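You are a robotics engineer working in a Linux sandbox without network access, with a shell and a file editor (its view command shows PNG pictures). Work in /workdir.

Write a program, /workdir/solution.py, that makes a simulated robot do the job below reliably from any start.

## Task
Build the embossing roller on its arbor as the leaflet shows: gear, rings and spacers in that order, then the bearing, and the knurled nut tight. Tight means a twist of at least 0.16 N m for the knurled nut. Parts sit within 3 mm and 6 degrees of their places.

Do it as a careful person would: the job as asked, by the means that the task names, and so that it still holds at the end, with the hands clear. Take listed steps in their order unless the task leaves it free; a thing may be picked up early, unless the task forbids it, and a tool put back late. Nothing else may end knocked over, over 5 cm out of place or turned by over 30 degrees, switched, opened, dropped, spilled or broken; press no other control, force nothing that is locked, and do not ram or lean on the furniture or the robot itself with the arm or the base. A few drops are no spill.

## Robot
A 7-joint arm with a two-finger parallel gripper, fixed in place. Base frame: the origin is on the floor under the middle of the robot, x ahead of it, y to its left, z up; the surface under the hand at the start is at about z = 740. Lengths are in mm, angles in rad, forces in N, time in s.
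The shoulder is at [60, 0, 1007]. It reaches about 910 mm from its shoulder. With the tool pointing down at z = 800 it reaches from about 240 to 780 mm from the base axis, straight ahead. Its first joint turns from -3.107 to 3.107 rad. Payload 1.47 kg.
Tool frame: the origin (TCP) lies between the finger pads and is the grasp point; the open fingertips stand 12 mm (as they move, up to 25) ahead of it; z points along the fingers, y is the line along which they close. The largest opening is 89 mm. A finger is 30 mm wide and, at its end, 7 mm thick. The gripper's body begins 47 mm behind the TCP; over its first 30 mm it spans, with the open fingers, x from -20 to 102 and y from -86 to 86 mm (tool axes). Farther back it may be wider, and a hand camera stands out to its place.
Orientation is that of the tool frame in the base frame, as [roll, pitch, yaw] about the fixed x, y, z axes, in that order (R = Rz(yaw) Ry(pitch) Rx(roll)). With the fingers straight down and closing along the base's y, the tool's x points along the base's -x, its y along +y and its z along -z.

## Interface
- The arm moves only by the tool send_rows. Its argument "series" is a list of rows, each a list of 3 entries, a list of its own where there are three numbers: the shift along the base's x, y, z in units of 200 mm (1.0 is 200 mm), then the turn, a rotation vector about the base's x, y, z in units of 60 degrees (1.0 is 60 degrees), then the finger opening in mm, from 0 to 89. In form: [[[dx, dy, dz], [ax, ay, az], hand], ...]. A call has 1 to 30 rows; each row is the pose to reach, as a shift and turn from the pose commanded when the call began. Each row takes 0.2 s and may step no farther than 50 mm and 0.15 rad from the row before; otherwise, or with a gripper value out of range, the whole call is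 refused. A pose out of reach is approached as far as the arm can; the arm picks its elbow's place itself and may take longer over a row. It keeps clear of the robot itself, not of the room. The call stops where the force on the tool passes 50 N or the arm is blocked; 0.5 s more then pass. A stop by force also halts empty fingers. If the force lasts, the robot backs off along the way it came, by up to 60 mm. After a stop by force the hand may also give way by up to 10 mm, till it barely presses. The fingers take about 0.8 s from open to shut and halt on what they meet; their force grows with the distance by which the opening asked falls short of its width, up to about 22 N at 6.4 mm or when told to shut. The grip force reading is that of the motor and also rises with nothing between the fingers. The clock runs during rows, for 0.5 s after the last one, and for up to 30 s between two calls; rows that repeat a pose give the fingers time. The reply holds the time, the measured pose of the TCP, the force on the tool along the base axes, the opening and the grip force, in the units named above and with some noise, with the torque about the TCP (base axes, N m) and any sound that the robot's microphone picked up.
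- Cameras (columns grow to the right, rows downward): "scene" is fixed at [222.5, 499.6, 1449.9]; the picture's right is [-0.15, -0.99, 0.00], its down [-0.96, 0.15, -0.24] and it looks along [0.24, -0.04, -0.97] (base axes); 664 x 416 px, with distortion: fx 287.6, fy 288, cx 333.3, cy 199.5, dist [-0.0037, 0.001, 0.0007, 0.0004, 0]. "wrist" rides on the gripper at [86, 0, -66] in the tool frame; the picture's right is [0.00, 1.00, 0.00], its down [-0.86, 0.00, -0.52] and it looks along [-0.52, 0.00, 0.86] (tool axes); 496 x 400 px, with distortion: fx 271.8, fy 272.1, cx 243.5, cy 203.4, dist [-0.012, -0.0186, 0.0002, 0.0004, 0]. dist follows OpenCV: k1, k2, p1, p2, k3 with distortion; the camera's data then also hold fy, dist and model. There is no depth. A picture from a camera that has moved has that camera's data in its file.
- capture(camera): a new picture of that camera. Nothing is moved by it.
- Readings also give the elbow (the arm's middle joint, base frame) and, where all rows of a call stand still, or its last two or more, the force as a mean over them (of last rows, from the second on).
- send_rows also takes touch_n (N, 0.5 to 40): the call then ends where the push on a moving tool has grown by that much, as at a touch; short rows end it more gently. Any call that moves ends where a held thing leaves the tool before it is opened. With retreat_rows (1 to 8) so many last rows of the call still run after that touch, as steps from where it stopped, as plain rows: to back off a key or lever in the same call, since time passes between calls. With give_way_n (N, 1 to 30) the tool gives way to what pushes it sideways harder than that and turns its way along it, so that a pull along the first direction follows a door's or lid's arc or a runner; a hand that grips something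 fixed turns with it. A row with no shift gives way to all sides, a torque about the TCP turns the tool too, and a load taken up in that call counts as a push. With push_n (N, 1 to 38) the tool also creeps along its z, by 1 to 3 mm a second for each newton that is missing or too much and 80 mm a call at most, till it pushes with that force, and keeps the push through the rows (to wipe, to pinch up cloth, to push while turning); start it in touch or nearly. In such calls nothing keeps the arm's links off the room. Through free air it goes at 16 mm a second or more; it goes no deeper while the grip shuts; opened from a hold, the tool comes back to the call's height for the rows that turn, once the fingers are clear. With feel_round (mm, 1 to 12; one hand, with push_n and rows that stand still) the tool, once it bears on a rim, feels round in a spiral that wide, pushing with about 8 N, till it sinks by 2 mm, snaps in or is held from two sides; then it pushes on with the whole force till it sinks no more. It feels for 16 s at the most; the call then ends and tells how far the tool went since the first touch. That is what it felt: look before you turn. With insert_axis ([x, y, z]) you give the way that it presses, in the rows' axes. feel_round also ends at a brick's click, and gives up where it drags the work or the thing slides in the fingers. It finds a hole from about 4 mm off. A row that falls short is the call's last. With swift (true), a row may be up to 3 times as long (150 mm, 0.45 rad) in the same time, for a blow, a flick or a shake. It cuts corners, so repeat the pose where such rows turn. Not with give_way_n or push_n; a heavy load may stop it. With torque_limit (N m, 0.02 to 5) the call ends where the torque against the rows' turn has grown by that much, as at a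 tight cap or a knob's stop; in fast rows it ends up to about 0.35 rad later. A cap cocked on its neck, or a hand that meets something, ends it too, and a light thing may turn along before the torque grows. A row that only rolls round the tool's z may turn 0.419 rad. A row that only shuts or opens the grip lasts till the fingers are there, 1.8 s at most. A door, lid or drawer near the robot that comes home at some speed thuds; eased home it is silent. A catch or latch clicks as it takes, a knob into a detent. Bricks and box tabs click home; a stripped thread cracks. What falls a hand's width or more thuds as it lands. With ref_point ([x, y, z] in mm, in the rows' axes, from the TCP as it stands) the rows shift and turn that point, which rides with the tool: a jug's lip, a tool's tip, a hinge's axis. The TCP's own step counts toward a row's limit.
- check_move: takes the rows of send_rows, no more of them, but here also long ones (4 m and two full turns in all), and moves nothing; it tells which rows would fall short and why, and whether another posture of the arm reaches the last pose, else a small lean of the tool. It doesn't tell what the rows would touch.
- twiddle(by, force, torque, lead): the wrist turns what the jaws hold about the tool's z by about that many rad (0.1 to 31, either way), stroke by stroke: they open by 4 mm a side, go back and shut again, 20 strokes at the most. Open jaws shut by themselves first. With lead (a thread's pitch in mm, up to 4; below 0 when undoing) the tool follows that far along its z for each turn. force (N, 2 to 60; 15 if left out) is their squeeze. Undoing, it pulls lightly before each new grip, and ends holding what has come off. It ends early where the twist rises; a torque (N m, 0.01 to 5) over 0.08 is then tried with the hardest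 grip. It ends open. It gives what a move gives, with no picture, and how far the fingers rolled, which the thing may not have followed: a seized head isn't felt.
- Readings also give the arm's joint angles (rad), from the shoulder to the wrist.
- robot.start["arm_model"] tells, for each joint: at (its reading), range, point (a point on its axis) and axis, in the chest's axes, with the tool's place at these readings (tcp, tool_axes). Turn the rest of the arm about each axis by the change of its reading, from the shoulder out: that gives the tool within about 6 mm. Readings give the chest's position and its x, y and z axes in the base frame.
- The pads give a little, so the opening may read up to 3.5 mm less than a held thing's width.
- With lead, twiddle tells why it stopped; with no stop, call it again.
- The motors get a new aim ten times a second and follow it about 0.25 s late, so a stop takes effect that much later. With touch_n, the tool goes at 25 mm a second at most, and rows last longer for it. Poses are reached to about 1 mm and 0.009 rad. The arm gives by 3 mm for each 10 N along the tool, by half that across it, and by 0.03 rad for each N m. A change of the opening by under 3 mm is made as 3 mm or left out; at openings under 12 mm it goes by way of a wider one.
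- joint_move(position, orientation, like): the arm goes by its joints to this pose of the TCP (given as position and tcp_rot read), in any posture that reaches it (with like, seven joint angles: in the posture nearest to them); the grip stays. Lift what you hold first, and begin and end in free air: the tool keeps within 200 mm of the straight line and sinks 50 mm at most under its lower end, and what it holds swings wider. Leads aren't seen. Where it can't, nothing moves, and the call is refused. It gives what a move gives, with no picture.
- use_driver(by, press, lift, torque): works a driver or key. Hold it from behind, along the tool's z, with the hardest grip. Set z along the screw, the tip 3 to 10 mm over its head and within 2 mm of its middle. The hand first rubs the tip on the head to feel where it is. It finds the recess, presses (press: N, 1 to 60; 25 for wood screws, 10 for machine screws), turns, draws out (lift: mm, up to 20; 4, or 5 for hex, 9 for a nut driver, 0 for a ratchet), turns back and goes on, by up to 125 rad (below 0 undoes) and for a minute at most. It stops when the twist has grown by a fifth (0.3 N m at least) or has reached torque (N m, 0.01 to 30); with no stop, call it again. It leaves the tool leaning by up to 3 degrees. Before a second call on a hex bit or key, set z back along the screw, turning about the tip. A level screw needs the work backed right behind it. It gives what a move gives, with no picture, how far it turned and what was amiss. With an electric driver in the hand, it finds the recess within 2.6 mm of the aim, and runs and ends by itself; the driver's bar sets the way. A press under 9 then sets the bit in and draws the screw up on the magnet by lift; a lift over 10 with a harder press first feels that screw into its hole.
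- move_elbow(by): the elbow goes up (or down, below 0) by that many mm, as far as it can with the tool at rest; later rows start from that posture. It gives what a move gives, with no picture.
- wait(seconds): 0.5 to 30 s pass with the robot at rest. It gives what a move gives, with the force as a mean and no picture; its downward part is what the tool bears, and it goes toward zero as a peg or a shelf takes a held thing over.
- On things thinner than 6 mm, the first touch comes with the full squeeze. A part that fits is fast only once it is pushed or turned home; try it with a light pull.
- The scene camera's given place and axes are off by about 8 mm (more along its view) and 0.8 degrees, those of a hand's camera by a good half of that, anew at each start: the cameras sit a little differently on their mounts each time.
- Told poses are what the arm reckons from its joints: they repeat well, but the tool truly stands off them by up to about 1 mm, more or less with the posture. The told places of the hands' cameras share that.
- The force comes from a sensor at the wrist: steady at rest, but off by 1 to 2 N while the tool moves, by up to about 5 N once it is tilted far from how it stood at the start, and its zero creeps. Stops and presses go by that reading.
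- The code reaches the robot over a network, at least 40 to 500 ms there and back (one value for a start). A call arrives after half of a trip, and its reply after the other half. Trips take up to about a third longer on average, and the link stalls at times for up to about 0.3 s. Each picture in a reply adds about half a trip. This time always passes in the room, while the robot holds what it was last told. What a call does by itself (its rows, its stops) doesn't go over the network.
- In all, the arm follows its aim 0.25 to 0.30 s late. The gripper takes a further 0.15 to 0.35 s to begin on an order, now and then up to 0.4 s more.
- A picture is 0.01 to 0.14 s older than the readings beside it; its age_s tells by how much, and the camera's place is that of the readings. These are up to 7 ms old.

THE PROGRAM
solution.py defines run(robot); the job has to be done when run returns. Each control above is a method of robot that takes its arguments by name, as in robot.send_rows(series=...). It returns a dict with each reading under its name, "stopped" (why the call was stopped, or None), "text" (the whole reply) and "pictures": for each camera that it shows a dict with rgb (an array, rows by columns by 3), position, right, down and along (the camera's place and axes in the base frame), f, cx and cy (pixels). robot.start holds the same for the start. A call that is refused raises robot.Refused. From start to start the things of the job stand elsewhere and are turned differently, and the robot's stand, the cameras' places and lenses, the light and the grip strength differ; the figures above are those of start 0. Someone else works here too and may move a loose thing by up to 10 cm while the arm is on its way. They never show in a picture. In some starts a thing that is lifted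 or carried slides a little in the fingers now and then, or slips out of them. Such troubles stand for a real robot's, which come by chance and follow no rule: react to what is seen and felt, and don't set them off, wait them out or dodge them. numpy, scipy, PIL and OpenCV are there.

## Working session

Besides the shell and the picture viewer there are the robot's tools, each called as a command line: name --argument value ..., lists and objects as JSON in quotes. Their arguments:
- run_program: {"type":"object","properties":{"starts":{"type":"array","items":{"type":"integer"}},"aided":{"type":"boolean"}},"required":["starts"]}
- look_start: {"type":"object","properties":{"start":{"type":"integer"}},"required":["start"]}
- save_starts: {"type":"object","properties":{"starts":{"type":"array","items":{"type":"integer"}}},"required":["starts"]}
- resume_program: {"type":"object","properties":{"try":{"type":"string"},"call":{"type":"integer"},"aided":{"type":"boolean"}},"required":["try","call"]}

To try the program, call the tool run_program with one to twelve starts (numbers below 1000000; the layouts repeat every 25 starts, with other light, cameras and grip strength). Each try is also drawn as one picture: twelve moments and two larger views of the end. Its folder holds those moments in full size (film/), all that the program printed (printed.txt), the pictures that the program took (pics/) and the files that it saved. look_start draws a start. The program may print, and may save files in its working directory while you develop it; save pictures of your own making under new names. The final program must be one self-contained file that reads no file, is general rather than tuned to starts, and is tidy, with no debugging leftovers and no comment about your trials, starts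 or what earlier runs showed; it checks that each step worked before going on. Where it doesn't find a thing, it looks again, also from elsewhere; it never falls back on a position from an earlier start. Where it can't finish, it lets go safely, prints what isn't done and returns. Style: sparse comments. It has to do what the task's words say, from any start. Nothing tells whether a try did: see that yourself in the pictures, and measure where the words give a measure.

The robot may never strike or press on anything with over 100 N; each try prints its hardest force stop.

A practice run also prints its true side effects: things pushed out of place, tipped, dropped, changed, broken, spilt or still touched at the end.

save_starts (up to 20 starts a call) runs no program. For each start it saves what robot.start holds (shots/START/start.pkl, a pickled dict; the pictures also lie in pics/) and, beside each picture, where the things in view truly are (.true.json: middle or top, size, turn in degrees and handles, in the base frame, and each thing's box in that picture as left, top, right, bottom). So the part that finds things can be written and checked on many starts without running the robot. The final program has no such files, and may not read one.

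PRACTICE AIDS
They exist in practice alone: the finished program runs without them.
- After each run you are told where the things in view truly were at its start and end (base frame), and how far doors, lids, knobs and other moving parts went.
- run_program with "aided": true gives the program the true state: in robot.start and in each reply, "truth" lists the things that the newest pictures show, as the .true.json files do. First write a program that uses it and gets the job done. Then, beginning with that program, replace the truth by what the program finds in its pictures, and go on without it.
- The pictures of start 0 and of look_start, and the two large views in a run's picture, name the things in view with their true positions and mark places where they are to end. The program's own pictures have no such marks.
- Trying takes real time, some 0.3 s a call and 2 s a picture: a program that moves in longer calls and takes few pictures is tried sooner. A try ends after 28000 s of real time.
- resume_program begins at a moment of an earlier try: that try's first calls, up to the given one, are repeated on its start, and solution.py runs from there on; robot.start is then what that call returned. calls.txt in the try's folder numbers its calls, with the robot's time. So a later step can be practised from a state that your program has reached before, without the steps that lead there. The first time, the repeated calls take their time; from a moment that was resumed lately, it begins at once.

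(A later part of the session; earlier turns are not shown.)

```bash
cd /workdir; cat src/p7_room.py src/p8_job.py tmp/dev.py
```

```text
# Poses are (place, yaw, tilt): where the part is gripped, where it is looked at closely, and above it all.
Grasp = namedtuple("Grasp", "grip near hover room")


def grip_pose(kind, place, yaw, tilt, floor=BENCH):
    """The pose in which the shut pads end just over the floor and, if they lean, still cover most of the rim."""
    slack = min(15.0, 2 / (np.tan(abs(tilt)) + 1e-6))
    pad_end = np.array([-np.sign(tilt) * (15 - slack), 0, fingertips(2 * kind.radius)])
    return at(place, floor + TIP_GAP + slack * np.sin(abs(tilt))) - tool_axes(yaw, tilt) @ pad_end, yaw, tilt


def open_width(kind):
    return 2 * kind.radius + 13


class Room:
    """What is known of the bench: the arbor with its stack, the leaflet, the loose parts and the bare places."""

    def __init__(self, arbor):
        self.arbor, self.stack = arbor, SEAT
        self.leaflet = None
        self.parts = []
        self.grid = level_grid(arbor, 900, MAP_STEP, BENCH)
        self.bare = np.zeros(self.grid.shape[:2], bool)

    def hide_arbor(self, view):
        for radius, top in ((13, TIP), (31, min(self.stack, HEX_TOP))):
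            view.hide(np.vstack([ring(radius, z)[0] for z in np.linspace(BENCH, top, 4)]) + at(self.arbor, 0))
        view.hide(box((*-PLATE, BENCH), (*PLATE, PLATE_TOP)) @ turn(self.arbor[2] * UP).T + at(self.arbor, 0))

    def take_in(self, view):
        self.hide_arbor(view)
        colour, seen = view.colours(self.grid)
        self.bare |= seen & (unlike_bench(colour) < 0.3) & (np.linalg.norm(self.grid - view.place, axis=-1) < 900)

        def gone(part):
            colour, seen = view.colours(ring(0.7 * part.kind.radius, 0)[0] + at(part.place, BENCH + part.kind.height))
            return (seen & (unlike_bench(colour) < 0.3)).mean() > 0.55 and view.scale(at(part.place, BENCH)) > 0.5

        self.parts = [part for part in self.parts if not gone(part)]
        for part in find_parts(view):
            known = self.part_at(part.place, 28)
            if not known or part.sharpness > 0.85 * known.sharpness or apart(part.place, known.place) > 14:
                self.forget(known)
                self.parts.append(part)

    def part_at(self, place, reach):
        near = [part for part in self.parts if apart(part.place, place) < reach]
        return min(near, key=lambda part: apart(part.place, place), default=None)

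    def forget(self, part):
        self.parts = [other for other in self.parts if other is not part]

    def gap(self, points, ignored=None):
        """About how far each point is from the nearest thing on the bench, or from the robot's own column."""
        height = points[:, 2]
        columns = [(self.arbor, 11, TIP), (self.arbor, 30, self.stack), (SHOULDER, 95, SHOULDER[2] + 90)]
        columns += [(part.place, part.kind.radius, BENCH + 14) for part in self.parts if part is not ignored]
        gaps = [np.maximum(np.hypot(*(points[:, :2] - place[:2]).T) - radius, height - top)
                for place, radius, top in columns]
        over_plate = np.abs((points - at(self.arbor, 0)) @ turn(self.arbor[2] * UP)[:, :2]) - PLATE
        gaps.append(np.maximum(over_plate.max(1), height - PLATE_TOP - 6))
        if self.leaflet is not None:
            along, depth, up = ((points - at(self.leaflet, BENCH)) @ turn(self.leaflet[2] * UP)).T
            (run, rise), rear = LEAFLET_RIDGE, LEAFLET_DEPTH - LEAFLET_RIDGE[0]
            gaps.append(np.max([np.abs(along) - LEAFLET_HALF_WIDTH, (up * run - depth * rise) / np.hypot(run, rise),
                                (up * rear + (depth - LEAFLET_DEPTH) * rise) / np.hypot(rear, rise), up - rise], 0) - 8)
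        return np.min(gaps, 0)

    def clearance(self, poses, opening, ignored=None):
        """The least room that hand and forearm have in these poses; far below zero if one is out of reach."""
        hand, least = hand_points(opening), np.inf
        for place, yaw, tilt in poses:
            posture = plain_posture(place, yaw, tilt)
            if posture is None:
                return -np.inf
            forearm = np.linspace(posture[2], (posture[1] + posture[2]) / 2, 8)
            least = min(least, self.gap(hand @ tool_axes(yaw, tilt).T + place, ignored).min(),
                        self.gap(forearm, ignored).min() - 50)
        return least

    def grasp(self, part, yaw, tilt):
        grip = grip_pose(part.kind, part.place, yaw, tilt)
        near = (grip[0] + 38 * UP, yaw, tilt)
        above = at(grip[0], CRUISE) - heading(yaw) * np.tan(tilt / 2) * (CRUISE - near[0][2])
        for pull in (0, 25, 50, 75, 100):
            hover = (above - pull * heading(azimuth(above)), yaw, tilt)
            if plain_posture(hover[0] + 20 * heading(azimuth(above)), yaw, tilt):
                break
        poses = [grip, near] + straight_path(near, hover, 60)
        return Grasp(grip, near, hover, self.clearance(poses, open_width(part.kind), part))

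    def best_grasp(self, part, tilts=(0, 0.2, -0.2, 0.35, -0.35, 0.5, 0.65, 0.8, 0.95)):
        """The grasp with the best mix of room round the hand and an easy pose of the arm."""
        far = apart(part.place, SHOULDER) > 660
        options = sorted((2 * abs(swing) + (6 + 6 * abs(tilt) + 8 * abs(tilt * np.sin(swing)) if tilt else 0), swing, tilt)
                         for tilt in tilts for swing in np.arange(-26, 27) / 10
                         if not tilt or abs(swing) < 0.45 or (abs(tilt) < 0.4 and not far))
        best, best_worth = None, -np.inf
        for cost, swing, tilt in options:
            if 20 - cost < best_worth:
                break
            grasp = self.grasp(part, azimuth(part.place) + swing, tilt)
            worth = min(grasp.room, 20, 3 * grasp.room - 16) - cost
            if worth > best_worth and grasp.room > 2:
                best, best_worth = grasp, worth
        return best

    def handy_grip_pose(self, part, pose):
        """Where to set down a part that was gripped with leaning fingers, so that upright fingers can take it."""
        bare = ndimage.binary_closing(self.bare, iterations=1)
        spots = self.grid[ndimage.distance_transform_edt(bare) * MAP_STEP > part.kind.radius + 25][::5]
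        spots = spots[(np.abs(np.hypot(*(spots - SHOULDER)[:, :2].T) - 490) < 180)
                      & (self.gap(spots + 5 * UP, part) > 10)]
        others = [other for other in self.parts if other is not part]
        tried, best, best_room = 0, None, 2.0
        for spot in sorted(spots, key=lambda spot: apart(spot, part.place)):
            if apart(spot, self.arbor) < 135 or any(
                    apart(spot, other.place) < part.kind.radius + other.kind.radius + 28 for other in others):
                continue
            end = grip_pose(part.kind, spot, pose[1] + azimuth(spot) - azimuth(part.place), pose[2])
            way = straight_path(*((place + SHIFT_LIFT * UP, yaw, tilt) for place, yaw, tilt in (pose, end)), 20)
            room = self.clearance(way + [end], open_width(part.kind), part)
            if room > best_room and self.best_grasp(Part(part.kind, spot[:2], 0), [0]):
                best, best_room = (end, spot[:2]), room
            tried += 1
            if best_room > 10 or tried > 150:
                break
        return best


class Builder:
    def __init__(self, robot):
        self.robot, self.arm = robot, Arm(robot)
        self.mount, self.room = None, None
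        self.source = None
        self.hold, self.hold_turn = None, 0.0

    def look(self):
        view = View(self.robot.capture(camera="wrist")["pictures"]["wrist"], self.mount)
        for body in finger_bodies(self.arm.width):
            view.hide(body @ self.arm.axes.T + self.arm.place)
        return view

    def rise(self, z=CRUISE):
        """Lifts the hand to at least that height, and draws it in where the arm would be overstretched."""
        arm = self.arm
        if arm.place[2] < CRUISE - 3:
            arm.shift(min(40.0, CRUISE - arm.place[2]) * UP, 20)
        if arm.place[2] < z - 3:
            distance = apart(arm.place, SHOULDER)
            while distance > 450 and not plain_posture(on_bearing(arm.place, distance + 20, z), azimuth(arm.place), arm.tilt):
                distance -= 10
            arm.move(on_bearing(arm.place, distance, z), arm.yaw, arm.tilt)

    def look_down_on(self, target):
        self.rise(LOOKOUT)
        self.arm.swing_to(on_bearing(target, np.clip(apart(target, SHOULDER) - 40, 340, 600), LOOKOUT),
                          azimuth(target), CAMERA_SLANT)
        return self.look()

    def travel(self, pose):
        """Goes to a pose at cruising height. The tool turns only while it is upright."""
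        arm = self.arm
        self.rise()
        if not arm.held_width and (arm.twisted() or arm.place[2] > LOOKOUT - 10):
            self.rise(LOOKOUT)
            gate = on_bearing(pose[0], np.clip(apart(pose[0], SHOULDER), 320, 560), LOOKOUT)
            arm.swing_to(gate, azimuth(gate), 0.0)
        stops = [arm.pose]
        if abs(arm.tilt) > 0.05:
            stops.append((on_bearing(arm.place, min(apart(arm.place, SHOULDER), 600), arm.place[2]), arm.yaw, 0.0))
        if pose[2]:
            stops.append((on_bearing(pose[0], min(apart(pose[0], SHOULDER), 600), pose[0][2]), pose[1], 0.0))
        stops.append(pose)
        path = [step for start, end in zip(stops, stops[1:]) for step in straight_path(start, end)]
        if min(self.room.gap(hand_points(arm.width) @ tool_axes(*step[1:]).T + step[0]).min() for step in path) < 5:
            stops[1:-1] = [(on_bearing(place, min(apart(place, SHOULDER), 600), LOOKOUT), yaw, 0.0)
                           for place, yaw, _ in (arm.pose, pose)]
            path = [step for start, end in zip(stops, stops[1:]) for step in straight_path(start, end)]
        if not arm.follow(path) and np.linalg.norm(arm.place - pose[0]) > 10:
            raise Setback("the arm was held up on its way")

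    def find_arbor(self):
        """Finds the arbor, then measures it and the wrist camera's mounting from all round its top."""
        guess = max((spot_plate(View(picture)) for picture in self.robot.start["pictures"].values()),
                    key=lambda spotted: spotted[1])[0]
        for attempt, swing in enumerate((0, 0.25, -0.25, 0.7, -0.7, 1.3, -1.3)):
            view = self.look_down_on(SHOULDER + turn(swing * UP) @ (at(guess, 0) - SHOULDER))
            arbor, score = match_plate(view, spot_plate(view)[0])
            if score < 0.55 or not plain_posture(at(arbor, CRUISE + 20), azimuth(arbor), 0):
                continue
            self.arm.swing_to(on_bearing(arbor, min(apart(arbor, SHOULDER), 580), LOOKOUT), azimuth(arbor), 0.0)
            views = []
            for aside, height in ((-2.2, 59), (-1.1, 19), (0, 59), (1.1, 19), (2.2, 19)):
                self.arm.move(at(arbor, TIP + height), azimuth(arbor) + aside + 0.06 * attempt)
                views.append(self.look())
            self.arm.move(at(arbor, CRUISE + 20), azimuth(arbor))
            arbor, mount, quality = fit_arbor(views, arbor)
            if quality > 0.45:
                self.mount, self.room = mount, Room(arbor)
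                for view in views:
                    self.room.take_in(view)
                return
        raise Setback("the arbor was not found")

    def survey(self, stations):
        """Looks down on places given along and across the bench from the arbor."""
        room = self.room
        self.arm.open(89.0)
        for station in stations:
            room.take_in(self.look_down_on(at(room.arbor, 0) + turn(room.arbor[2] * UP) @ at(station, 0)))
        leaflet, score = match_leaflet(room.bare, room.grid)
        if score > 1.2:
            room.leaflet = leaflet

    def choose(self, kind):
        """The nearest part of that kind, or else one that looks like it and has only been seen from afar."""
        for stations in (None, [(0, 0)], *SURVEYS):
            if stations:
                self.survey(stations)
            parts = [part for part in self.room.parts if part.kind is kind]
            if stations or kind is GEAR:
                parts = parts or [part for part in self.room.parts
                                  if part.sharpness < 1.1 and abs(part.kind.radius - kind.radius) < 5
                                  and {part.kind, kind} <= {GEAR, STEEL, BRASS, BLACK, NUT, BEARING}
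                                  and (kind is not GEAR or part.kind is STEEL or stations)]
            for part in sorted(parts, key=lambda part: apart(part.place, self.room.arbor)):
                grasp = self.room.best_grasp(part)
                if grasp:
                    return part, grasp
        raise Setback("it was not found anywhere within reach")

    def approach(self, part, grasp):
        """Comes down over a part, and gives the close view of it, or None if it is not where it was."""
        arm, room = self.arm, self.room
        arm.opening = open_width(part.kind)
        self.travel(grasp.hover)
        room.take_in(self.look())
        again = room.part_at(part.place, 12)
        if not again or room.grasp(again, *grasp.grip[1:]).room < min(grasp.room - 4, 8):
            return None
        grasp = room.grasp(again, *grasp.grip[1:])
        if not arm.move(*grasp.near, **({"step": 30} if grasp.room > 9 else {"step": 10, "touch_n": 6})):
            raise Setback("the hand met something on its way down")
        view = self.look()
        room.forget(again)
        room.take_in(view)
        return view if room.part_at(again.place, 8) else None

    def close_on(self, kind, centre, pose):
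        """Goes down round a part whose top has its middle at centre, and grips it."""
        arm = self.arm
        arm.move(pose[0] + (kind.height + 4) * UP, *pose[1:], step=15)
        arm.move(*pose, step=5, touch_n=5)
        if arm.place[2] > pose[0][2] + 3:
            raise Setback("a finger came down on something")
        arm.grip()
        if abs(arm.width - 2 * kind.radius + 0.5) > 2.5:
            arm.open(open_width(kind))
            raise Setback("the fingers did not close on it")
        self.hold = (centre - arm.place) @ arm.axes * [1, 0, 1]

    def fetch(self, kind):
        """Takes a part from the bench with upright fingers; one that they can't get at is first moved."""
        arm, room = self.arm, self.room
        for _ in range(8):
            part, grasp = self.choose(kind)
            view = self.approach(part, grasp)
            part = view and room.part_at(part.place, 20)
            if not part or part.kind is not kind:
                if arm.place[2] < CRUISE - 10:
                    arm.move(*grasp.hover)
                    room.take_in(self.look())
                continue
            centre, bore, _ = fit_face(view, kind, at(part.place, BENCH + kind.height), 3)
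            self.source = room.grasp(part, *grasp.grip[1:])
            handy = grasp.grip[2] and room.handy_grip_pose(part, self.source.grip)
            if grasp.grip[2] and not handy:
                raise Setback("there is no room to move it to")
            self.close_on(kind, centre, self.source.grip)
            self.hold_turn = bore - arm.yaw
            room.forget(part)
            arm.shift(SHIFT_LIFT * UP, 12)
            if not handy:
                arm.move(*self.source.hover)
                return
            self.source = room.grasp(Part(kind, handy[1], 0), *handy[0][1:])
            self.set_down(kind)
        raise Setback("it could not be picked up")

    def set_down(self, kind):
        """Lowers the held part onto its place on the bench and lets go."""
        arm = self.arm
        place, yaw, tilt = self.source.grip
        if arm.place[2] > place[2] + 2 * SHIFT_LIFT:
            self.travel(self.source.hover)
        arm.move(place + SHIFT_LIFT * UP, yaw, tilt, step=25)
        arm.move(place - 4 * UP, yaw, tilt, step=5, touch_n=4)
        where = (arm.place + arm.axes @ self.hold)[:2]
        arm.open(open_width(kind) + 6)
        self.room.parts.append(Part(kind, where, 0.5))
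        arm.move(*self.source.near, step=20)
        arm.move(*self.source.hover)

    def underside(self, kind):
        return (self.arm.place + self.arm.axes @ self.hold)[2] - kind.height

    def pose_on_arbor(self, kind, underside):
        """The pose that holds the part on the arbor's axis, its bore turned to fit."""
        arbor = self.room.arbor
        yaw = azimuth(arbor)
        if kind.hexagonal:
            yaw += wrap(arbor[2] - self.hold_turn - yaw, np.pi / 3)
            if abs(wrap(yaw - self.arm.yaw)) < 1.3 and apart(self.arm.place, arbor) < 15:
                yaw = self.arm.yaw + wrap(yaw - self.arm.yaw, np.pi / 3)
        return at(arbor, underside + kind.height) - tool_axes(yaw) @ self.hold, yaw, 0.0

    def measure_hold(self, kind):
        """Measures how the part sits in the fingers now."""
        arm, view = self.arm, self.look()
        expected = arm.place + arm.axes @ self.hold
        loose, _, score = fit_face(view, kind, expected, 8, 5.0)
        centre, bore, _ = fit_face(view, kind, expected, 8, 0.25)
        if score < 0.45 or abs(loose[2] - expected[2]) > 3 or apart(centre, expected) > 4:
            raise Setback("it has slid in the fingers")
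        self.hold, self.hold_turn = (centre - arm.place) @ arm.axes, bore - arm.yaw

    def thread(self, kind):
        """Puts the held part on the arbor, as far down as the hand can follow it."""
        arm = self.arm
        goal = THREAD_START if kind is NUT else max(self.room.stack, self.underside(kind) - arm.place[2] + PALM_CLEAR)
        self.travel(self.pose_on_arbor(kind, TIP + 16))
        self.measure_hold(kind)
        arm.move(*self.pose_on_arbor(kind, TIP + 5), step=4)
        if kind.hexagonal and not arm.move(*self.pose_on_arbor(kind, HEX_TOP + 4), step=5, touch_n=5):
            raise Setback("it caught on the arbor's tip")
        arm.move(*self.pose_on_arbor(kind, goal - 1), step=4, touch_n=6)
        for remedy in (self.press, self.wriggle, self.feel_round, self.wriggle, None):
            if self.underside(kind) < goal + 2:
                return
            if not remedy:
                raise Setback("it would not go on")
            remedy()
            if self.underside(kind) > goal + 0.5 and arm.reply["force"][2] < 5:
                arm.shift((goal - 0.5 - self.underside(kind)) * UP, 4, touch_n=7)

    def press(self):
        self.arm.stay(3, push_n=8, give_way_n=2)

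    def wriggle(self):
        turns = np.outer(0.09 * np.sin(np.arange(1, 9) * np.pi / 4), UP)
        self.arm.send(np.zeros_like(turns), turns, push_n=7, give_way_n=2)

    def feel_round(self):
        self.arm.stay(2, push_n=8, feel_round=4)

    def tighten(self):
        """Runs the nut down its thread until a second try at the full twist moves it no farther."""
        arm, stops = self.arm, 0
        arm.held_width = None
        for _ in range(10):
            arm.read(self.robot.twiddle(by=31 if stops == 0 else 1, force=15, torque=NUT_TORQUE, lead=PITCH))
            arm.opening = open_width(NUT)
            stops = stops + 1 if "torque" in (arm.reply["stopped"] or "") else 0
            if stops == 2:
                return
        raise Setback("it did not come tight")

    def look_at_stack(self, kind):
        arm, arbor = self.arm, self.room.arbor
        self.travel((at(arbor, CRUISE), arm.yaw if apart(arm.place, arbor) < 15 else azimuth(arbor), 0.0))
        return seen_seated(self.look(), kind, arbor, self.room.stack)

    def pinch_on_arbor(self, kind):
        """Feels for a part that has caught on the arbor's shoulder or thread, and keeps hold of it."""
        arm, arbor = self.arm, self.room.arbor
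        floor = max(self.room.stack + 2, THREAD_START - 4 if kind is NUT else HEX_TOP - 6)
        arm.open(min(open_width(kind) + 10, 89.0))
        arm.move(*grip_pose(kind, arbor, arm.yaw, 0.0, floor), step=5, touch_n=5)
        arm.grip()
        self.hold = np.array([0, 0, fingertips(2 * kind.radius) - kind.height - 3])
        if arm.width > 2 * kind.radius - 5:
            return True
        arm.open(open_width(kind))
        self.rise()
        return False

    def put_back(self, kind):
        """Gets the hand empty and up; what it holds goes back to where it came from."""
        try:
            if self.arm.held_width:
                if self.arm.place[2] > SEAT + 60:
                    self.rise()
                self.set_down(kind)
        except Setback as setback:
            print(f"{kind.name}: {setback}")
        self.arm.open(open_width(kind))
        self.rise()

    def fit(self, kind):
        """Gets the next part onto its seat, and checks that it is there."""
        caught = False
        for _ in range(8):
            brought, home = caught, False
            try:
                if not caught:
                    self.fetch(kind)
                    brought = True
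                    self.thread(kind)
                if kind is NUT:
                    self.tighten()
                self.arm.open(open_width(kind))
                home = True
            except (Setback, self.robot.Refused) as setback:
                print(f"{kind.name}: {setback}")
                brought &= not self.arm.held_width
                self.put_back(kind)
            if not brought:
                continue
            seated = self.look_at_stack(kind) and (home or kind is not NUT)
            caught = not seated and self.pinch_on_arbor(kind)
            if seated or (home and not caught):
                self.room.stack += kind.height
                return
            if caught and kind is not NUT:
                caught = False
                self.put_back(kind)
        raise Setback("it did not get onto its seat")


def run(robot):
    builder = Builder(robot)
    left = list(LEAFLET_ORDER)
    try:
        builder.find_arbor()
        builder.survey(SURVEYS[0])
        while left:
            builder.fit(left[0])
            left.pop(0)
        print("The roller is built and its nut is tight.")
    except (Setback, robot.Refused) as setback:
        print(f"Stopped, as {setback}. Not fitted: {', '.join(kind.name for kind in left)}.")
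    builder.rise(LOOKOUT)


import pickle, time, traceback
np.set_printoptions(precision=2, suppress=True, linewidth=220)
_dbg = open('dbg.txt', 'w'); _log = []; _print = print
def dbg(*a): _print(*a, file=_dbg, flush=True)
def print(*a): _print(*a); dbg('!!', *a)
class Spy:
    def __init__(s, r): s._r = r; s.start = r.start; s.Refused = r.Refused; s.n = 0; s.last = r.start
    def __getattr__(s, name):
        def call(**kw):
            try: r = getattr(s._r, name)(**kw)
            except s._r.Refused as e:
                dbg('  REFUSED', name, e); raise
            s.n += 1
            if name == 'capture':
                _log.append((s.n, r['pictures']['wrist'], r.get('truth'), {k: v for k, v in s.last.items() if k != 'pictures'})); dbg('  ', s.n, 'capture', len(_log) - 1); return r
            s.last = r
            o = {k: v for k, v in kw.items() if k not in ('series', 'like', 'orientation', 'position')}
            ax = Rotation.from_euler('xyz', r['tcp_rot']).as_matrix()
            extra = [l[:170] for l in r['text'].split('\n') if l.split(':')[0] not in ('time','position','tcp_rot','force','moment','width','grip_force','joint angles','elbow','chest position','chest axes','mean force',"joints allow a turn about the tool's z of")]
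            dbg('  ', s.n, name[:5], len(kw.get('series', '')), o or '', f"t{r['time']:.0f}", np.array(r['position']), np.array(yaw_and_tilt(ax)), 'F', r['force'], 'w', r['width'], 'q', np.array(r['joint angles'])[[2, 4, 5]], extra or '')
            return r
        return call
def _show(a):
    if isinstance(a, Kind): return a.name
    if isinstance(a, Part): return f'{a.kind.name}@{a.place.round(1)}/{a.sharpness:.2f}'
    if isinstance(a, Grasp): return f'G({a.grip[0].round(0)} sw{wrap(a.grip[1]-azimuth(a.grip[0])):.2f} tilt{a.grip[2]} room{a.room:.0f})'
    if isinstance(a, (tuple, list)): return '(' + ' '.join(_show(b) for b in a) + ')'
    if isinstance(a, View): return 'view'
    return str(round(a, 2)) if isinstance(a, float) else str(a)
def _trace(cls, name, after=None):
    f = getattr(cls, name)
    def g(self, *a, **k):
        dbg(name, _show(a)); r = f(self, *a, **k)
        if after or r is not None: dbg(' ->', name, _show(r), after(self, *a) if after else '')
        return r
    setattr(cls, name, g)
_fit_face = fit_face
for n in ('fit', 'choose', 'approach', 'set_down', 'press', 'wriggle', 'feel_round', 'tighten', 'pinch_on_arbor', 'put_back'): _trace(Builder, n)
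_trace(Builder, 'find_arbor', lambda b: (b.room.arbor, b.mount[:3], b.mount[3:] * 1e3))
_trace(Builder, 'survey', lambda b, *a: (b.room.leaflet, len(b.room.parts), _show(b.room.parts)))
_trace(Builder, 'close_on', lambda b, *a: (b.hold, b.arm.width))
def _mh(b, kind):
    _log.append(('hold', kind.name, b.hold, b.hold_turn, b.mount, b.room.arbor, len(_log) - 1))
    return b.hold, np.degrees(wrap(b.hold_turn, np.pi / 3))
_m0 = Builder.measure_hold
def _m1(b, kind):
    b.before = (b.hold, b.hold_turn); dbg('before', b.hold, np.degrees(wrap(b.hold_turn, np.pi / 3))); _m0(b, kind)
Builder.measure_hold = _m1
_trace(Builder, 'measure_hold', _mh)
def _th(b, kind):
    F = np.array(b.arm.reply['force']); off = (b.arm.place + b.arm.axes @ b.hold - at(b.room.arbor, 0) + F * 0.15) @ b.arm.axes
    _log.append(('in', kind.name, b.arm.place, b.arm.axes, F, b.before))
    return 'under', round(b.underside(kind), 1), 'off', off[:2]
_trace(Builder, 'thread', _th)
_trace(Builder, 'look_at_stack', lambda b, *a: seen_seated.last)
_run = run
def run(robot):
    t = time.time()
    try: _run(Spy(robot))
    except BaseException:
        dbg(traceback.format_exc()); raise
    finally:
        dbg('real', round(time.time() - t), 'cpu', round(time.process_time())); pickle.dump(_log, open('log.pkl', 'wb'))
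```

```bash
cd /workdir; cat src/p2_view.py src/p3_fit.py src/p4_parts.py src/p5_hand.py
```

```text
class View:
    """A picture with its camera. Colours are (log G/R, log G/B, log G), counted from the bench's green."""

    def __init__(self, picture, mount=None):
        self.lens = [picture[key] for key in ("f", "fy", "cx", "cy", "dist")]
        self.told = (np.array(picture["position"], float),
                     np.array([picture[key] for key in ("right", "down", "along")], float).T)
        self.remount(np.zeros(6) if mount is None else mount)
        self.smooth = cv2.GaussianBlur(picture["rgb"].astype(np.float32), (0, 0), 0.7)
        log = np.log(self.smooth + 8)
        colour = np.dstack([log[..., 1] - log[..., 0], log[..., 1] - log[..., 2], log[..., 1]])
        green = (colour[..., 0] > 0.1) & (colour[..., 1] > 0.03) & (colour[..., 0] + colour[..., 1] > 0.22)
        self.open = np.zeros(log.shape[:2], np.uint8)
        self.open[2:-2, 2:-2] = 1
        self.colour = colour - (np.median(colour[green], 0) if green.sum() > 500 else np.float32([0.2, 0.14, 4.7]))

    def remount(self, mount):
        """Corrects the camera's told place by a shift and a turn in its own axes."""
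        place, axes = self.told
        self.place, self.axes = place + axes @ mount[:3], axes @ turn(mount[3:])

    def project(self, points):
        fx, fy, cx, cy, (k1, k2, p1, p2, k3) = self.lens
        q = (points - self.place) @ self.axes
        depth = np.maximum(q[..., 2], 1e-3)
        x, y = q[..., 0] / depth, q[..., 1] / depth
        r2 = x * x + y * y
        gain = 1 + r2 * (k1 + r2 * (k2 + r2 * k3))
        u = fx * (x * gain + 2 * p1 * x * y + p2 * (r2 + 2 * x * x)) + cx
        v = fy * (y * gain + p1 * (r2 + 2 * y * y) + 2 * p2 * x * y) + cy
        return np.where((r2 < 2.6)[..., None], np.stack([u, v], -1), -1e3)

    def scale(self, point):
        """Pixels per mm at a point."""
        return self.lens[0] / max((point - self.place) @ self.axes[:, 2], 20)

    def hide(self, points):
        """Leaves out what lies behind the convex body with these points."""
        pixels = self.project(points)
        pixels = pixels[pixels[:, 0] > -1e3].round().astype(np.int32)
        if len(pixels) > 2:
            cv2.fillConvexPoly(self.open, cv2.convexHull(pixels), 0)

    def shows(self, pixels):
        return sample(self.open, pixels) > 0

    def colours(self, points):
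        """The colours at points of the room, and whether the picture covers them."""
        pixels = self.project(points)
        return sample(self.colour, pixels), self.shows(pixels)


def sample(image, pixels):
    grid = pixels.reshape(-1, pixels.shape[-2], 2).astype(np.float32)
    values = cv2.remap(image, grid, None, cv2.INTER_LINEAR, borderMode=cv2.BORDER_REPLICATE)
    return values.reshape(pixels.shape[:-1] + image.shape[2:])


def unlike_bench(colour):
    """0 on the green bench, 1 on anything else."""
    return np.clip((np.hypot(colour[..., 0], colour[..., 1] * 1.2) - 0.08) / 0.08, 0, 1)


def level_grid(centre, reach, step, z):
    x, y = np.meshgrid(np.arange(-reach, reach + step / 2, step), np.arange(-reach, reach + step / 2, step))
    return np.dstack([x + centre[0], y + centre[1], np.full(x.shape, z, float)])


def box_mean(image, size):
    return cv2.blur(image.astype(np.float32), (size, size), borderType=cv2.BORDER_CONSTANT)


def spot_plate(view):
    """The likeliest place of the arbor's plate, a grey patch amid green, and its score."""
    grid = level_grid((200, 0), 900, 4.0, PLATE_TOP - 3)
    colour, seen = view.colours(grid)
    grey = seen & (np.abs(colour[..., 0] + 0.22) < 0.13) & (np.abs(colour[..., 1] + 0.15) < 0.13)
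    grey &= np.abs(colour[..., 2]) < 0.65
    green = seen & (unlike_bench(colour) < 0.5)
    around = (box_mean(green, 61) * 61 ** 2 - box_mean(green, 27) * 27 ** 2) / (61 ** 2 - 27 ** 2)
    score = box_mean(grey, 19) ** 2 * around
    best = np.unravel_index(score.argmax(), score.shape)
    return grid[best][:2], float(score[best])


def match_shape(image, grid, kernel_at, angles):
    """The x, y and turn at which a kernel, given as a function of its own coordinates, fits best, and the score."""
    best = (None, -np.inf)
    for angle in angles:
        kernel = kernel_at(turn(angle * UP)).astype(np.float32)
        _, score, _, (column, row) = cv2.minMaxLoc(cv2.matchTemplate(image.astype(np.float32), kernel, cv2.TM_CCORR))
        if score > best[1]:
            best = (np.array([*grid[row + len(kernel) // 2, column + len(kernel) // 2, :2], angle]), score)
    return best


def share(region):
    return region / region.sum()


def match_plate(view, near):
    def kernel_at(axes):
        out = (np.abs(patch @ axes[:, :2]) - PLATE).max(-1)
        return share((out < 0) & (out > -12)) - share((out > 0) & (out < 12))

    patch, grid = level_grid((0, 0), 90, 2.0, 0), level_grid(near, 130, 2.0, PLATE_TOP - 2)
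    colour, seen = view.colours(grid)
    return match_shape(unlike_bench(colour) * seen, grid, kernel_at, np.radians(np.arange(0, 180, 2)))


def match_leaflet(bare, grid):
    """The middle of the leaflet's foot and its turn: a patch never seen bare, with bare bench before and beside it."""
    def kernel_at(axes):
        along, depth = np.abs(patch @ axes[:, 0]) - LEAFLET_HALF_WIDTH, patch @ axes[:, 1]
        under = (along < 0) & (depth > 0) & (depth < LEAFLET_RIDGE[0])
        before = (along < 0) & (depth < 0) & (depth > -30)
        beside = (along > 0) & (along < 30) & (depth > -30) & (depth < 60)
        return share(before) + share(beside) - share(under) - share(under & ((along > -30) | (depth < 30)))

    patch = level_grid((0, 0), 45 * MAP_STEP, MAP_STEP, 0)
    return match_shape(bare, grid, kernel_at, np.radians(np.arange(0, 360, 2)))


def ring(radius, z, count=24):
    """Points of a level circle round the z axis, and their outward directions."""
    out = heading(np.arange(count) * 2 * np.pi / count)
    return radius * out + z * UP, out


def polygon(half_widths, half_lengths, z, count):
    """Points on the sides of a level polygon whose first side faces x, and their outward directions."""
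    out = heading(np.arange(len(half_widths)) * 2 * np.pi / len(half_widths))
    along = np.cross(UP, out) * np.array(half_lengths)[:, None]
    points = (out * np.array(half_widths)[:, None])[:, None] + along[:, None] * np.linspace(-1, 1, count)[:, None]
    return points.reshape(-1, 3) + z * UP, np.repeat(out, count, 0)


def arbor_outlines(eye):
    """Edges of the plate and of the top as seen from eye: points, tangents, outward ways, in the arbor's axes."""
    sight = -eye * [1, 1, 0] / np.hypot(*eye[:2])
    side = np.cross(UP, sight)

    def level(points, out, keep):
        return np.stack([points[keep], np.cross(UP, out[keep]), out[keep]])

    points, out = polygon(PLATE[[0, 1, 0, 1]] - 0.4, PLATE[[1, 0, 1, 0]] - 6, PLATE_TOP, 12)
    unhidden = (np.abs(points @ side) > 22) | (points @ sight < 0)
    plate = level(points, out, unhidden & (((points - eye) * out).sum(1) > 5))
    points, out = polygon([9.4] * 6, [4.0] * 6, HEX_TOP - 0.5, 5)
    shoulder = level(points, out, (np.abs(points @ side) > 7.5) | (points @ sight < 0))
    points, out = ring(4.3, TIP, 32)
    tip = level(points, out, out @ sight > 0.3)
    pin = np.array([[4.9 * way + z * UP, UP, way] for way in (side, -side) for z in np.linspace(TIP - 14, TIP - 4, 6)])
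    return plate, np.concatenate([shoulder, tip, pin.transpose(1, 0, 2)], 1)


def drawn(view, points, tangents, outward):
    """An outline's pixels and its outward normals in the picture."""
    pixels = view.project(points)
    normals = (view.project(points + 0.2 * tangents) - pixels)[:, ::-1] * [1, -1]
    normals /= np.linalg.norm(normals, axis=1, keepdims=True) + 1e-9
    return pixels, normals * np.sign((normals * (view.project(points + 0.2 * outward) - pixels)).sum(1))[:, None]


def shift_to_edges(image, pixels, normals, span):
    """Shifts an outline as a whole to where the image falls off most across it."""
    moved = pixels + level_grid((0, 0), span, 1.0, 0)[..., :2].reshape(-1, 1, 2)
    fall = np.tanh((sample(image, moved - 1.5 * normals) - sample(image, moved + 1.5 * normals)) / 25)
    best = fall.mean(1).argmax()
    return moved[best], np.clip(fall[best], 0, 1)


def snap_to_edges(image, pixels, normals, span):
    """Moves each point of an outline to the steepest fall of the image within span pixels."""
    steps = np.arange(-span - 1, span + 1.01, 0.125)
    profile = sample(image, pixels[:, None] + normals[:, None] * steps[:, None])
    fall = -8 * ndimage.gaussian_filter1d(profile, 4, axis=1, order=1, mode="nearest")[:, 8:-8]
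    best = fall.argmax(1)
    strength = fall.max(1) * (best > 0) * (best < fall.shape[1] - 1)
    return pixels + normals * steps[8:-8][best][:, None], np.clip(strength / 15, 0, 1)


def fit_arbor(views, guess):
    """Fits the arbor's x, y and turn together with the wrist camera's mounting error to views from all round."""
    def misses(x):
        errors = []
        for view, points, marks, normals, weights in found:
            view.remount(x[3:9])
            pixels = view.project(points @ turn(x[2] * UP).T + at(x, 0))
            errors.append((((pixels - marks) * normals).sum(1) + x[9]) * weights)
        return np.concatenate(errors + [(x - prior) / spread])

    x = prior = np.concatenate([guess, np.zeros(7)])
    spread = np.array([20, 20, 0.3, 3, 3, 4, 0.008, 0.008, 0.008, 0.3]) * 3
    for search, span in ((shift_to_edges, 32), (shift_to_edges, 8), (snap_to_edges, 3), (snap_to_edges, 2),
                         (snap_to_edges, 2)):
        found, spin = [], turn(x[2] * UP)
        for view in views:
            view.remount(x[3:9])
            greyness = view.smooth @ np.float32([1, -1, 1])
            for points, tangents, outward in arbor_outlines((view.place - at(x, 0)) @ spin):
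                pixels, normals = drawn(view, points @ spin.T + at(x, 0), tangents @ spin.T, outward @ spin.T)
                marks, weights = search(greyness, pixels, normals, span)
                found.append((view, points, marks, normals, weights * view.shows(marks)))
        x = least_squares(misses, x, x_scale=spread, loss="cauchy", f_scale=min(span / 5, 2)).x
    weights = np.concatenate([entry[4] for entry in found])
    agreeing = (np.abs(misses(x)[:len(weights)]) < 0.8) & (weights > 0.3)
    on_top = np.concatenate([entry[1][:, 2] > SEAT for entry in found])
    return x[:3], x[3:9], min(agreeing[on_top].mean(), agreeing[~on_top].mean())


def face_outline(kind):
    """The edges of a part's flat top: points, tangents, and the ways that lead off the face."""
    rim, rim_out = ring(kind.face, 0, 48)
    hole, hole_out = ring(kind.bore, 0, 36)
    if kind.hexagonal:
        hole, hole_out = polygon([kind.bore] * 6, [0.42 * kind.bore] * 6, 0, 6)
    out = np.vstack([rim_out, -hole_out])
    return np.stack([np.vstack([rim, hole]), np.cross(UP, out), out])


def bore_turn(view, centre):
    """The way that one flat of a hexagonal bore faces, from the directions of the edges round it."""
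    grid = level_grid(centre, 16, 0.25, centre[2])
    patch = cv2.GaussianBlur(np.sqrt(sample(view.smooth, view.project(grid)) + 4), (0, 0), 1.5)
    slope = np.gradient(patch, axis=1) + 1j * np.gradient(patch, axis=0)
    edge = np.sqrt((slope ** 2).sum(-1))
    spoke = (grid - centre) @ [1, 1j, 0]
    weight = np.abs(edge) ** 1.5 * (np.abs(np.abs(spoke) - 10.8) < 2.2)
    weight *= np.abs(np.cos(np.angle(edge) - np.angle(spoke))) > 0.8
    return np.angle((weight * np.exp(6j * np.angle(edge))).sum()) / 6


def fit_face(view, kind, guess, reach, height_doubt=0.01):
    """Fits a part's level top within reach of guess: its middle, the turn of its bore, and a score up to 1."""
    pixels = view.project(ring((kind.face + kind.bore) / 2, 0, 48)[0] + guess)
    tones = sample(view.smooth, pixels)[view.shows(pixels)]
    if len(tones) < 12:
        return guess, 0.0, 0.0
    tone = np.median(tones[np.argsort(tones[:, 2] / (tones[:, 0] + 8))[:6]] if kind is BEARING else tones, 0)
    likeness = np.linalg.norm(view.smooth - tone, axis=-1) * np.float32(-150 / (np.linalg.norm(tone) + 30))
    centre, angle = np.array(guess, float), 0.0
    for search, span in ((shift_to_edges, int(reach * view.scale(guess)) + 1), (shift_to_edges, 2),
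                         (snap_to_edges, 2), (snap_to_edges, 1.5)):
        outline = face_outline(kind) @ turn(angle * UP).T
        points, tangents, outward = outline[:, view.shows(view.project(outline[0] + centre))]
        if len(points) < 12:
            return guess, 0.0, 0.0
        pixels, normals = drawn(view, points + centre, tangents, outward)
        marks, strengths = search(likeness, pixels, normals, span)
        # An edge that faces the camera shows its chamfer, and so is less sure.
        sure = np.where(outward @ (centre - view.place) > -0.3 * apart(centre, view.place), 1.0, 0.4)

        def misses(shift):
            errors = ((view.project(points + centre + shift) - marks) * normals).sum(1)
            return np.append(errors * strengths * sure, (centre + shift - guess) / [20, 20, height_doubt])

        centre += least_squares(misses, np.zeros(3), loss="cauchy", f_scale=span / 3).x
        if kind.hexagonal:
            angle = bore_turn(view, centre)
    fit_face.last = (pixels, marks, normals, strengths)
    agreeing = strengths * sure * (np.linalg.norm(marks - pixels, axis=1) < 1.3)
    on_rim = (points * outward).sum(1) > 0
    rim = agreeing[on_rim].sum() / (sure[on_rim].sum() + 1)
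    return centre, angle, np.sqrt(rim * (agreeing[~on_rim].sum() + 2 * rim) / (sure[~on_rim].sum() + 2))


def toothed(view, centre):
    """How strongly the gear's 30 teeth show round a face."""
    return np.abs(np.fft.rfft(view.colours(ring(26.8, 0, 256)[0] + centre)[0][:, 2])[30]) / 128


def match_silhouette(view, near, kind):
    """Where near a place a part of this size best explains what covers the bench, and the score."""
    top = at(near, BENCH + kind.height)
    grid, patch = level_grid(top, kind.radius + 22, 1.0, top[2]), level_grid((0, 0), kind.radius + 14, 1.0, 0)
    foot = at(view.place - top, 0) * kind.height / (view.place[2] - BENCH)
    from_top, from_foot = (np.linalg.norm(patch - middle, axis=-1) - kind.radius for middle in (0, foot))
    outside = np.minimum(from_top, from_foot)
    kernel = share((from_top < -1.5) & (from_top > -5.5)) - share((outside > 0.5) & (outside < 4.5))
    colour, seen = view.colours(grid)
    return match_shape(unlike_bench(colour) * seen, grid, lambda _: kernel, [0])


def kind_by_colour(view, middle, size):
    """Tells apart the kinds that have about the size of the given one."""
    grid = level_grid(middle, size.radius - 3, 1.0, BENCH + size.height)
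    out = np.linalg.norm(grid[..., :2] - middle[:2], axis=-1) / (size.radius - 3)
    colour = view.colours(grid)[0] - GREY
    green, yellow, light = np.median(colour[(out > 0.55) & (out < 0.9)], 0)
    if size is NUT:
        return BEARING if light - 2 * green + yellow > 0.2 else NUT
    if green < -0.45 and yellow < 0.6:
        return RED
    if green - yellow > 0.35:
        return BLUE
    if np.percentile(colour[out < 1][:, 1], 96) > 0.5:
        return BRASS
    return size


def identify(view, near):
    """The part that lies on the bench at about this place, or None."""
    fits = [(*match_silhouette(view, near, size), size) for size in (NUT, BLACK, STEEL)]
    middle, contrast, size = max(fits, key=lambda fit: fit[1])
    kind = kind_by_colour(view, middle, size)
    sight = view.place - at(middle, BENCH + kind.height)
    sharpness = view.scale(view.place - sight) * sight[2] / np.linalg.norm(sight)
    if kind in (STEEL, BRASS):
        centre = fit_face(view, GEAR, at(middle, BENCH + GEAR.height), 10)[0]
        kind = GEAR if toothed(view, centre) > 0.025 * sharpness else kind
    centre, _, score = fit_face(view, kind, at(middle, BENCH + kind.height), 6 if kind is BEARING else 10)
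    # From afar the bearing's narrow seal blurs, and close by the gear's teeth break up its rim.
    needed = 0.1 if kind is BEARING and sharpness < 1 else 0.25 if kind is GEAR else 0.4
    face, hole = (ring(radius, 0)[0] + centre for radius in (0.75 * kind.radius, 2.0))
    covered = unlike_bench(view.colours(face)[0]).mean() > 0.7
    holed = np.median(sample(view.smooth, view.project(hole)).max(-1)) < \
        0.85 * np.median(sample(view.smooth, view.project(face)).max(-1))
    whole = view.shows(view.project(ring(kind.radius, 0)[0] + centre)).mean() > 0.9
    identify.last = (kind.name, contrast, score, sharpness, covered, holed, whole)
    if contrast > 0.45 and score > needed and sharpness > 0.45 and covered and holed and whole:
        return Part(kind, centre[:2], sharpness)
    return None


def find_parts(view):
    """All loose parts that a view shows well enough."""
    grid = level_grid(view.place + view.axes[:, 2] * (view.place[2] - BENCH), 460, 2.0, BENCH + 9)
    colour, seen = view.colours(grid)
    seen &= np.linalg.norm(grid - view.place, axis=-1) < 1.7 * (view.place[2] - BENCH) + 30
    solid, seen = (unlike_bench(colour) * seen).astype(np.float32), seen.astype(np.float32)
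    out = np.linalg.norm(level_grid((0, 0), 36, 2.0, 0), axis=-1)
    score = np.zeros_like(solid)
    for radius in (17, 22, 28):
        inside, outside = share((out > 0.45 * radius) & (out < radius)), share((out > radius + 2) & (out < radius + 8))
        around = cv2.filter2D(solid, -1, outside) / (cv2.filter2D(seen, -1, outside) + 1e-3)
        score = np.maximum(score, (cv2.filter2D(solid, -1, inside) - around) * (cv2.filter2D(seen, -1, inside) > 0.9))
    peaks = (score > 0.45) & (score == ndimage.maximum_filter(score, 19))
    parts = []
    for near in grid[peaks][np.argsort(-score[peaks])]:
        if all(apart(near, other.place) > other.kind.radius + 10 for other in parts):
            parts += filter(None, [identify(view, near)])
    return parts


def seen_seated(view, kind, arbor, seat):
    """Whether a part's top shows on the arbor at the height that it has on its seat."""
    top = seat + kind.height
    for radius, end in ((12.5, HEX_TOP), (6.5, TIP)):
        if top < end + 2:
            view.hide(np.vstack([ring(radius, top)[0], ring(radius, end)[0]]) + at(arbor, 0))
    if kind is GEAR:
        seen_seated.last = max(toothed(view, middle) for middle in level_grid(arbor, 2, 1.0, top).reshape(-1, 3))
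        return max(toothed(view, middle) for middle in level_grid(arbor, 2, 1.0, top).reshape(-1, 3)) > 0.04
    centre, _, score = fit_face(view, kind, at(arbor, top), 2)
    seen_seated.last = (score, centre[:2] - arbor[:2])
    return score > 0.36 and apart(centre, arbor) < 2.5


def fingertips(opening):
    """How far the fingertips stand ahead of the TCP."""
    return np.sqrt(55.0 ** 2 - (opening / 2 - 9.0) ** 2) - 29.5


def box(low, high):
    """Points all over a box's surface."""
    ticks = [np.linspace(a, b, int(abs(b - a) / 16) + 2) for a, b in zip(low, high)]
    points = np.stack(np.meshgrid(*ticks), -1).reshape(-1, 3)
    return points[((points == low) | (points == high)).any(1)]


def finger_bodies(opening):
    tips, half = fingertips(opening), opening / 2
    return [body for side in (-1, 1) for body in (
        box((-15, side * half, tips - 50), (15, side * (half + 10), tips)),
        box((-20, side * half, -95), (20, side * (half + 42), tips - 45)))]


def hand_points(opening):
    """The fingers, the gripper's body, its plug, the camera and the wrist, in the tool's axes."""
    return np.vstack(finger_bodies(opening) + [
        box((-38, -54, -160), (38, 54, -47)), box((-60, -20, -135), (-28, 20, -68)),
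        box((30, -20, -135), (114, 20, -47)), box((-42, -42, -290), (42, 42, -160))])
```

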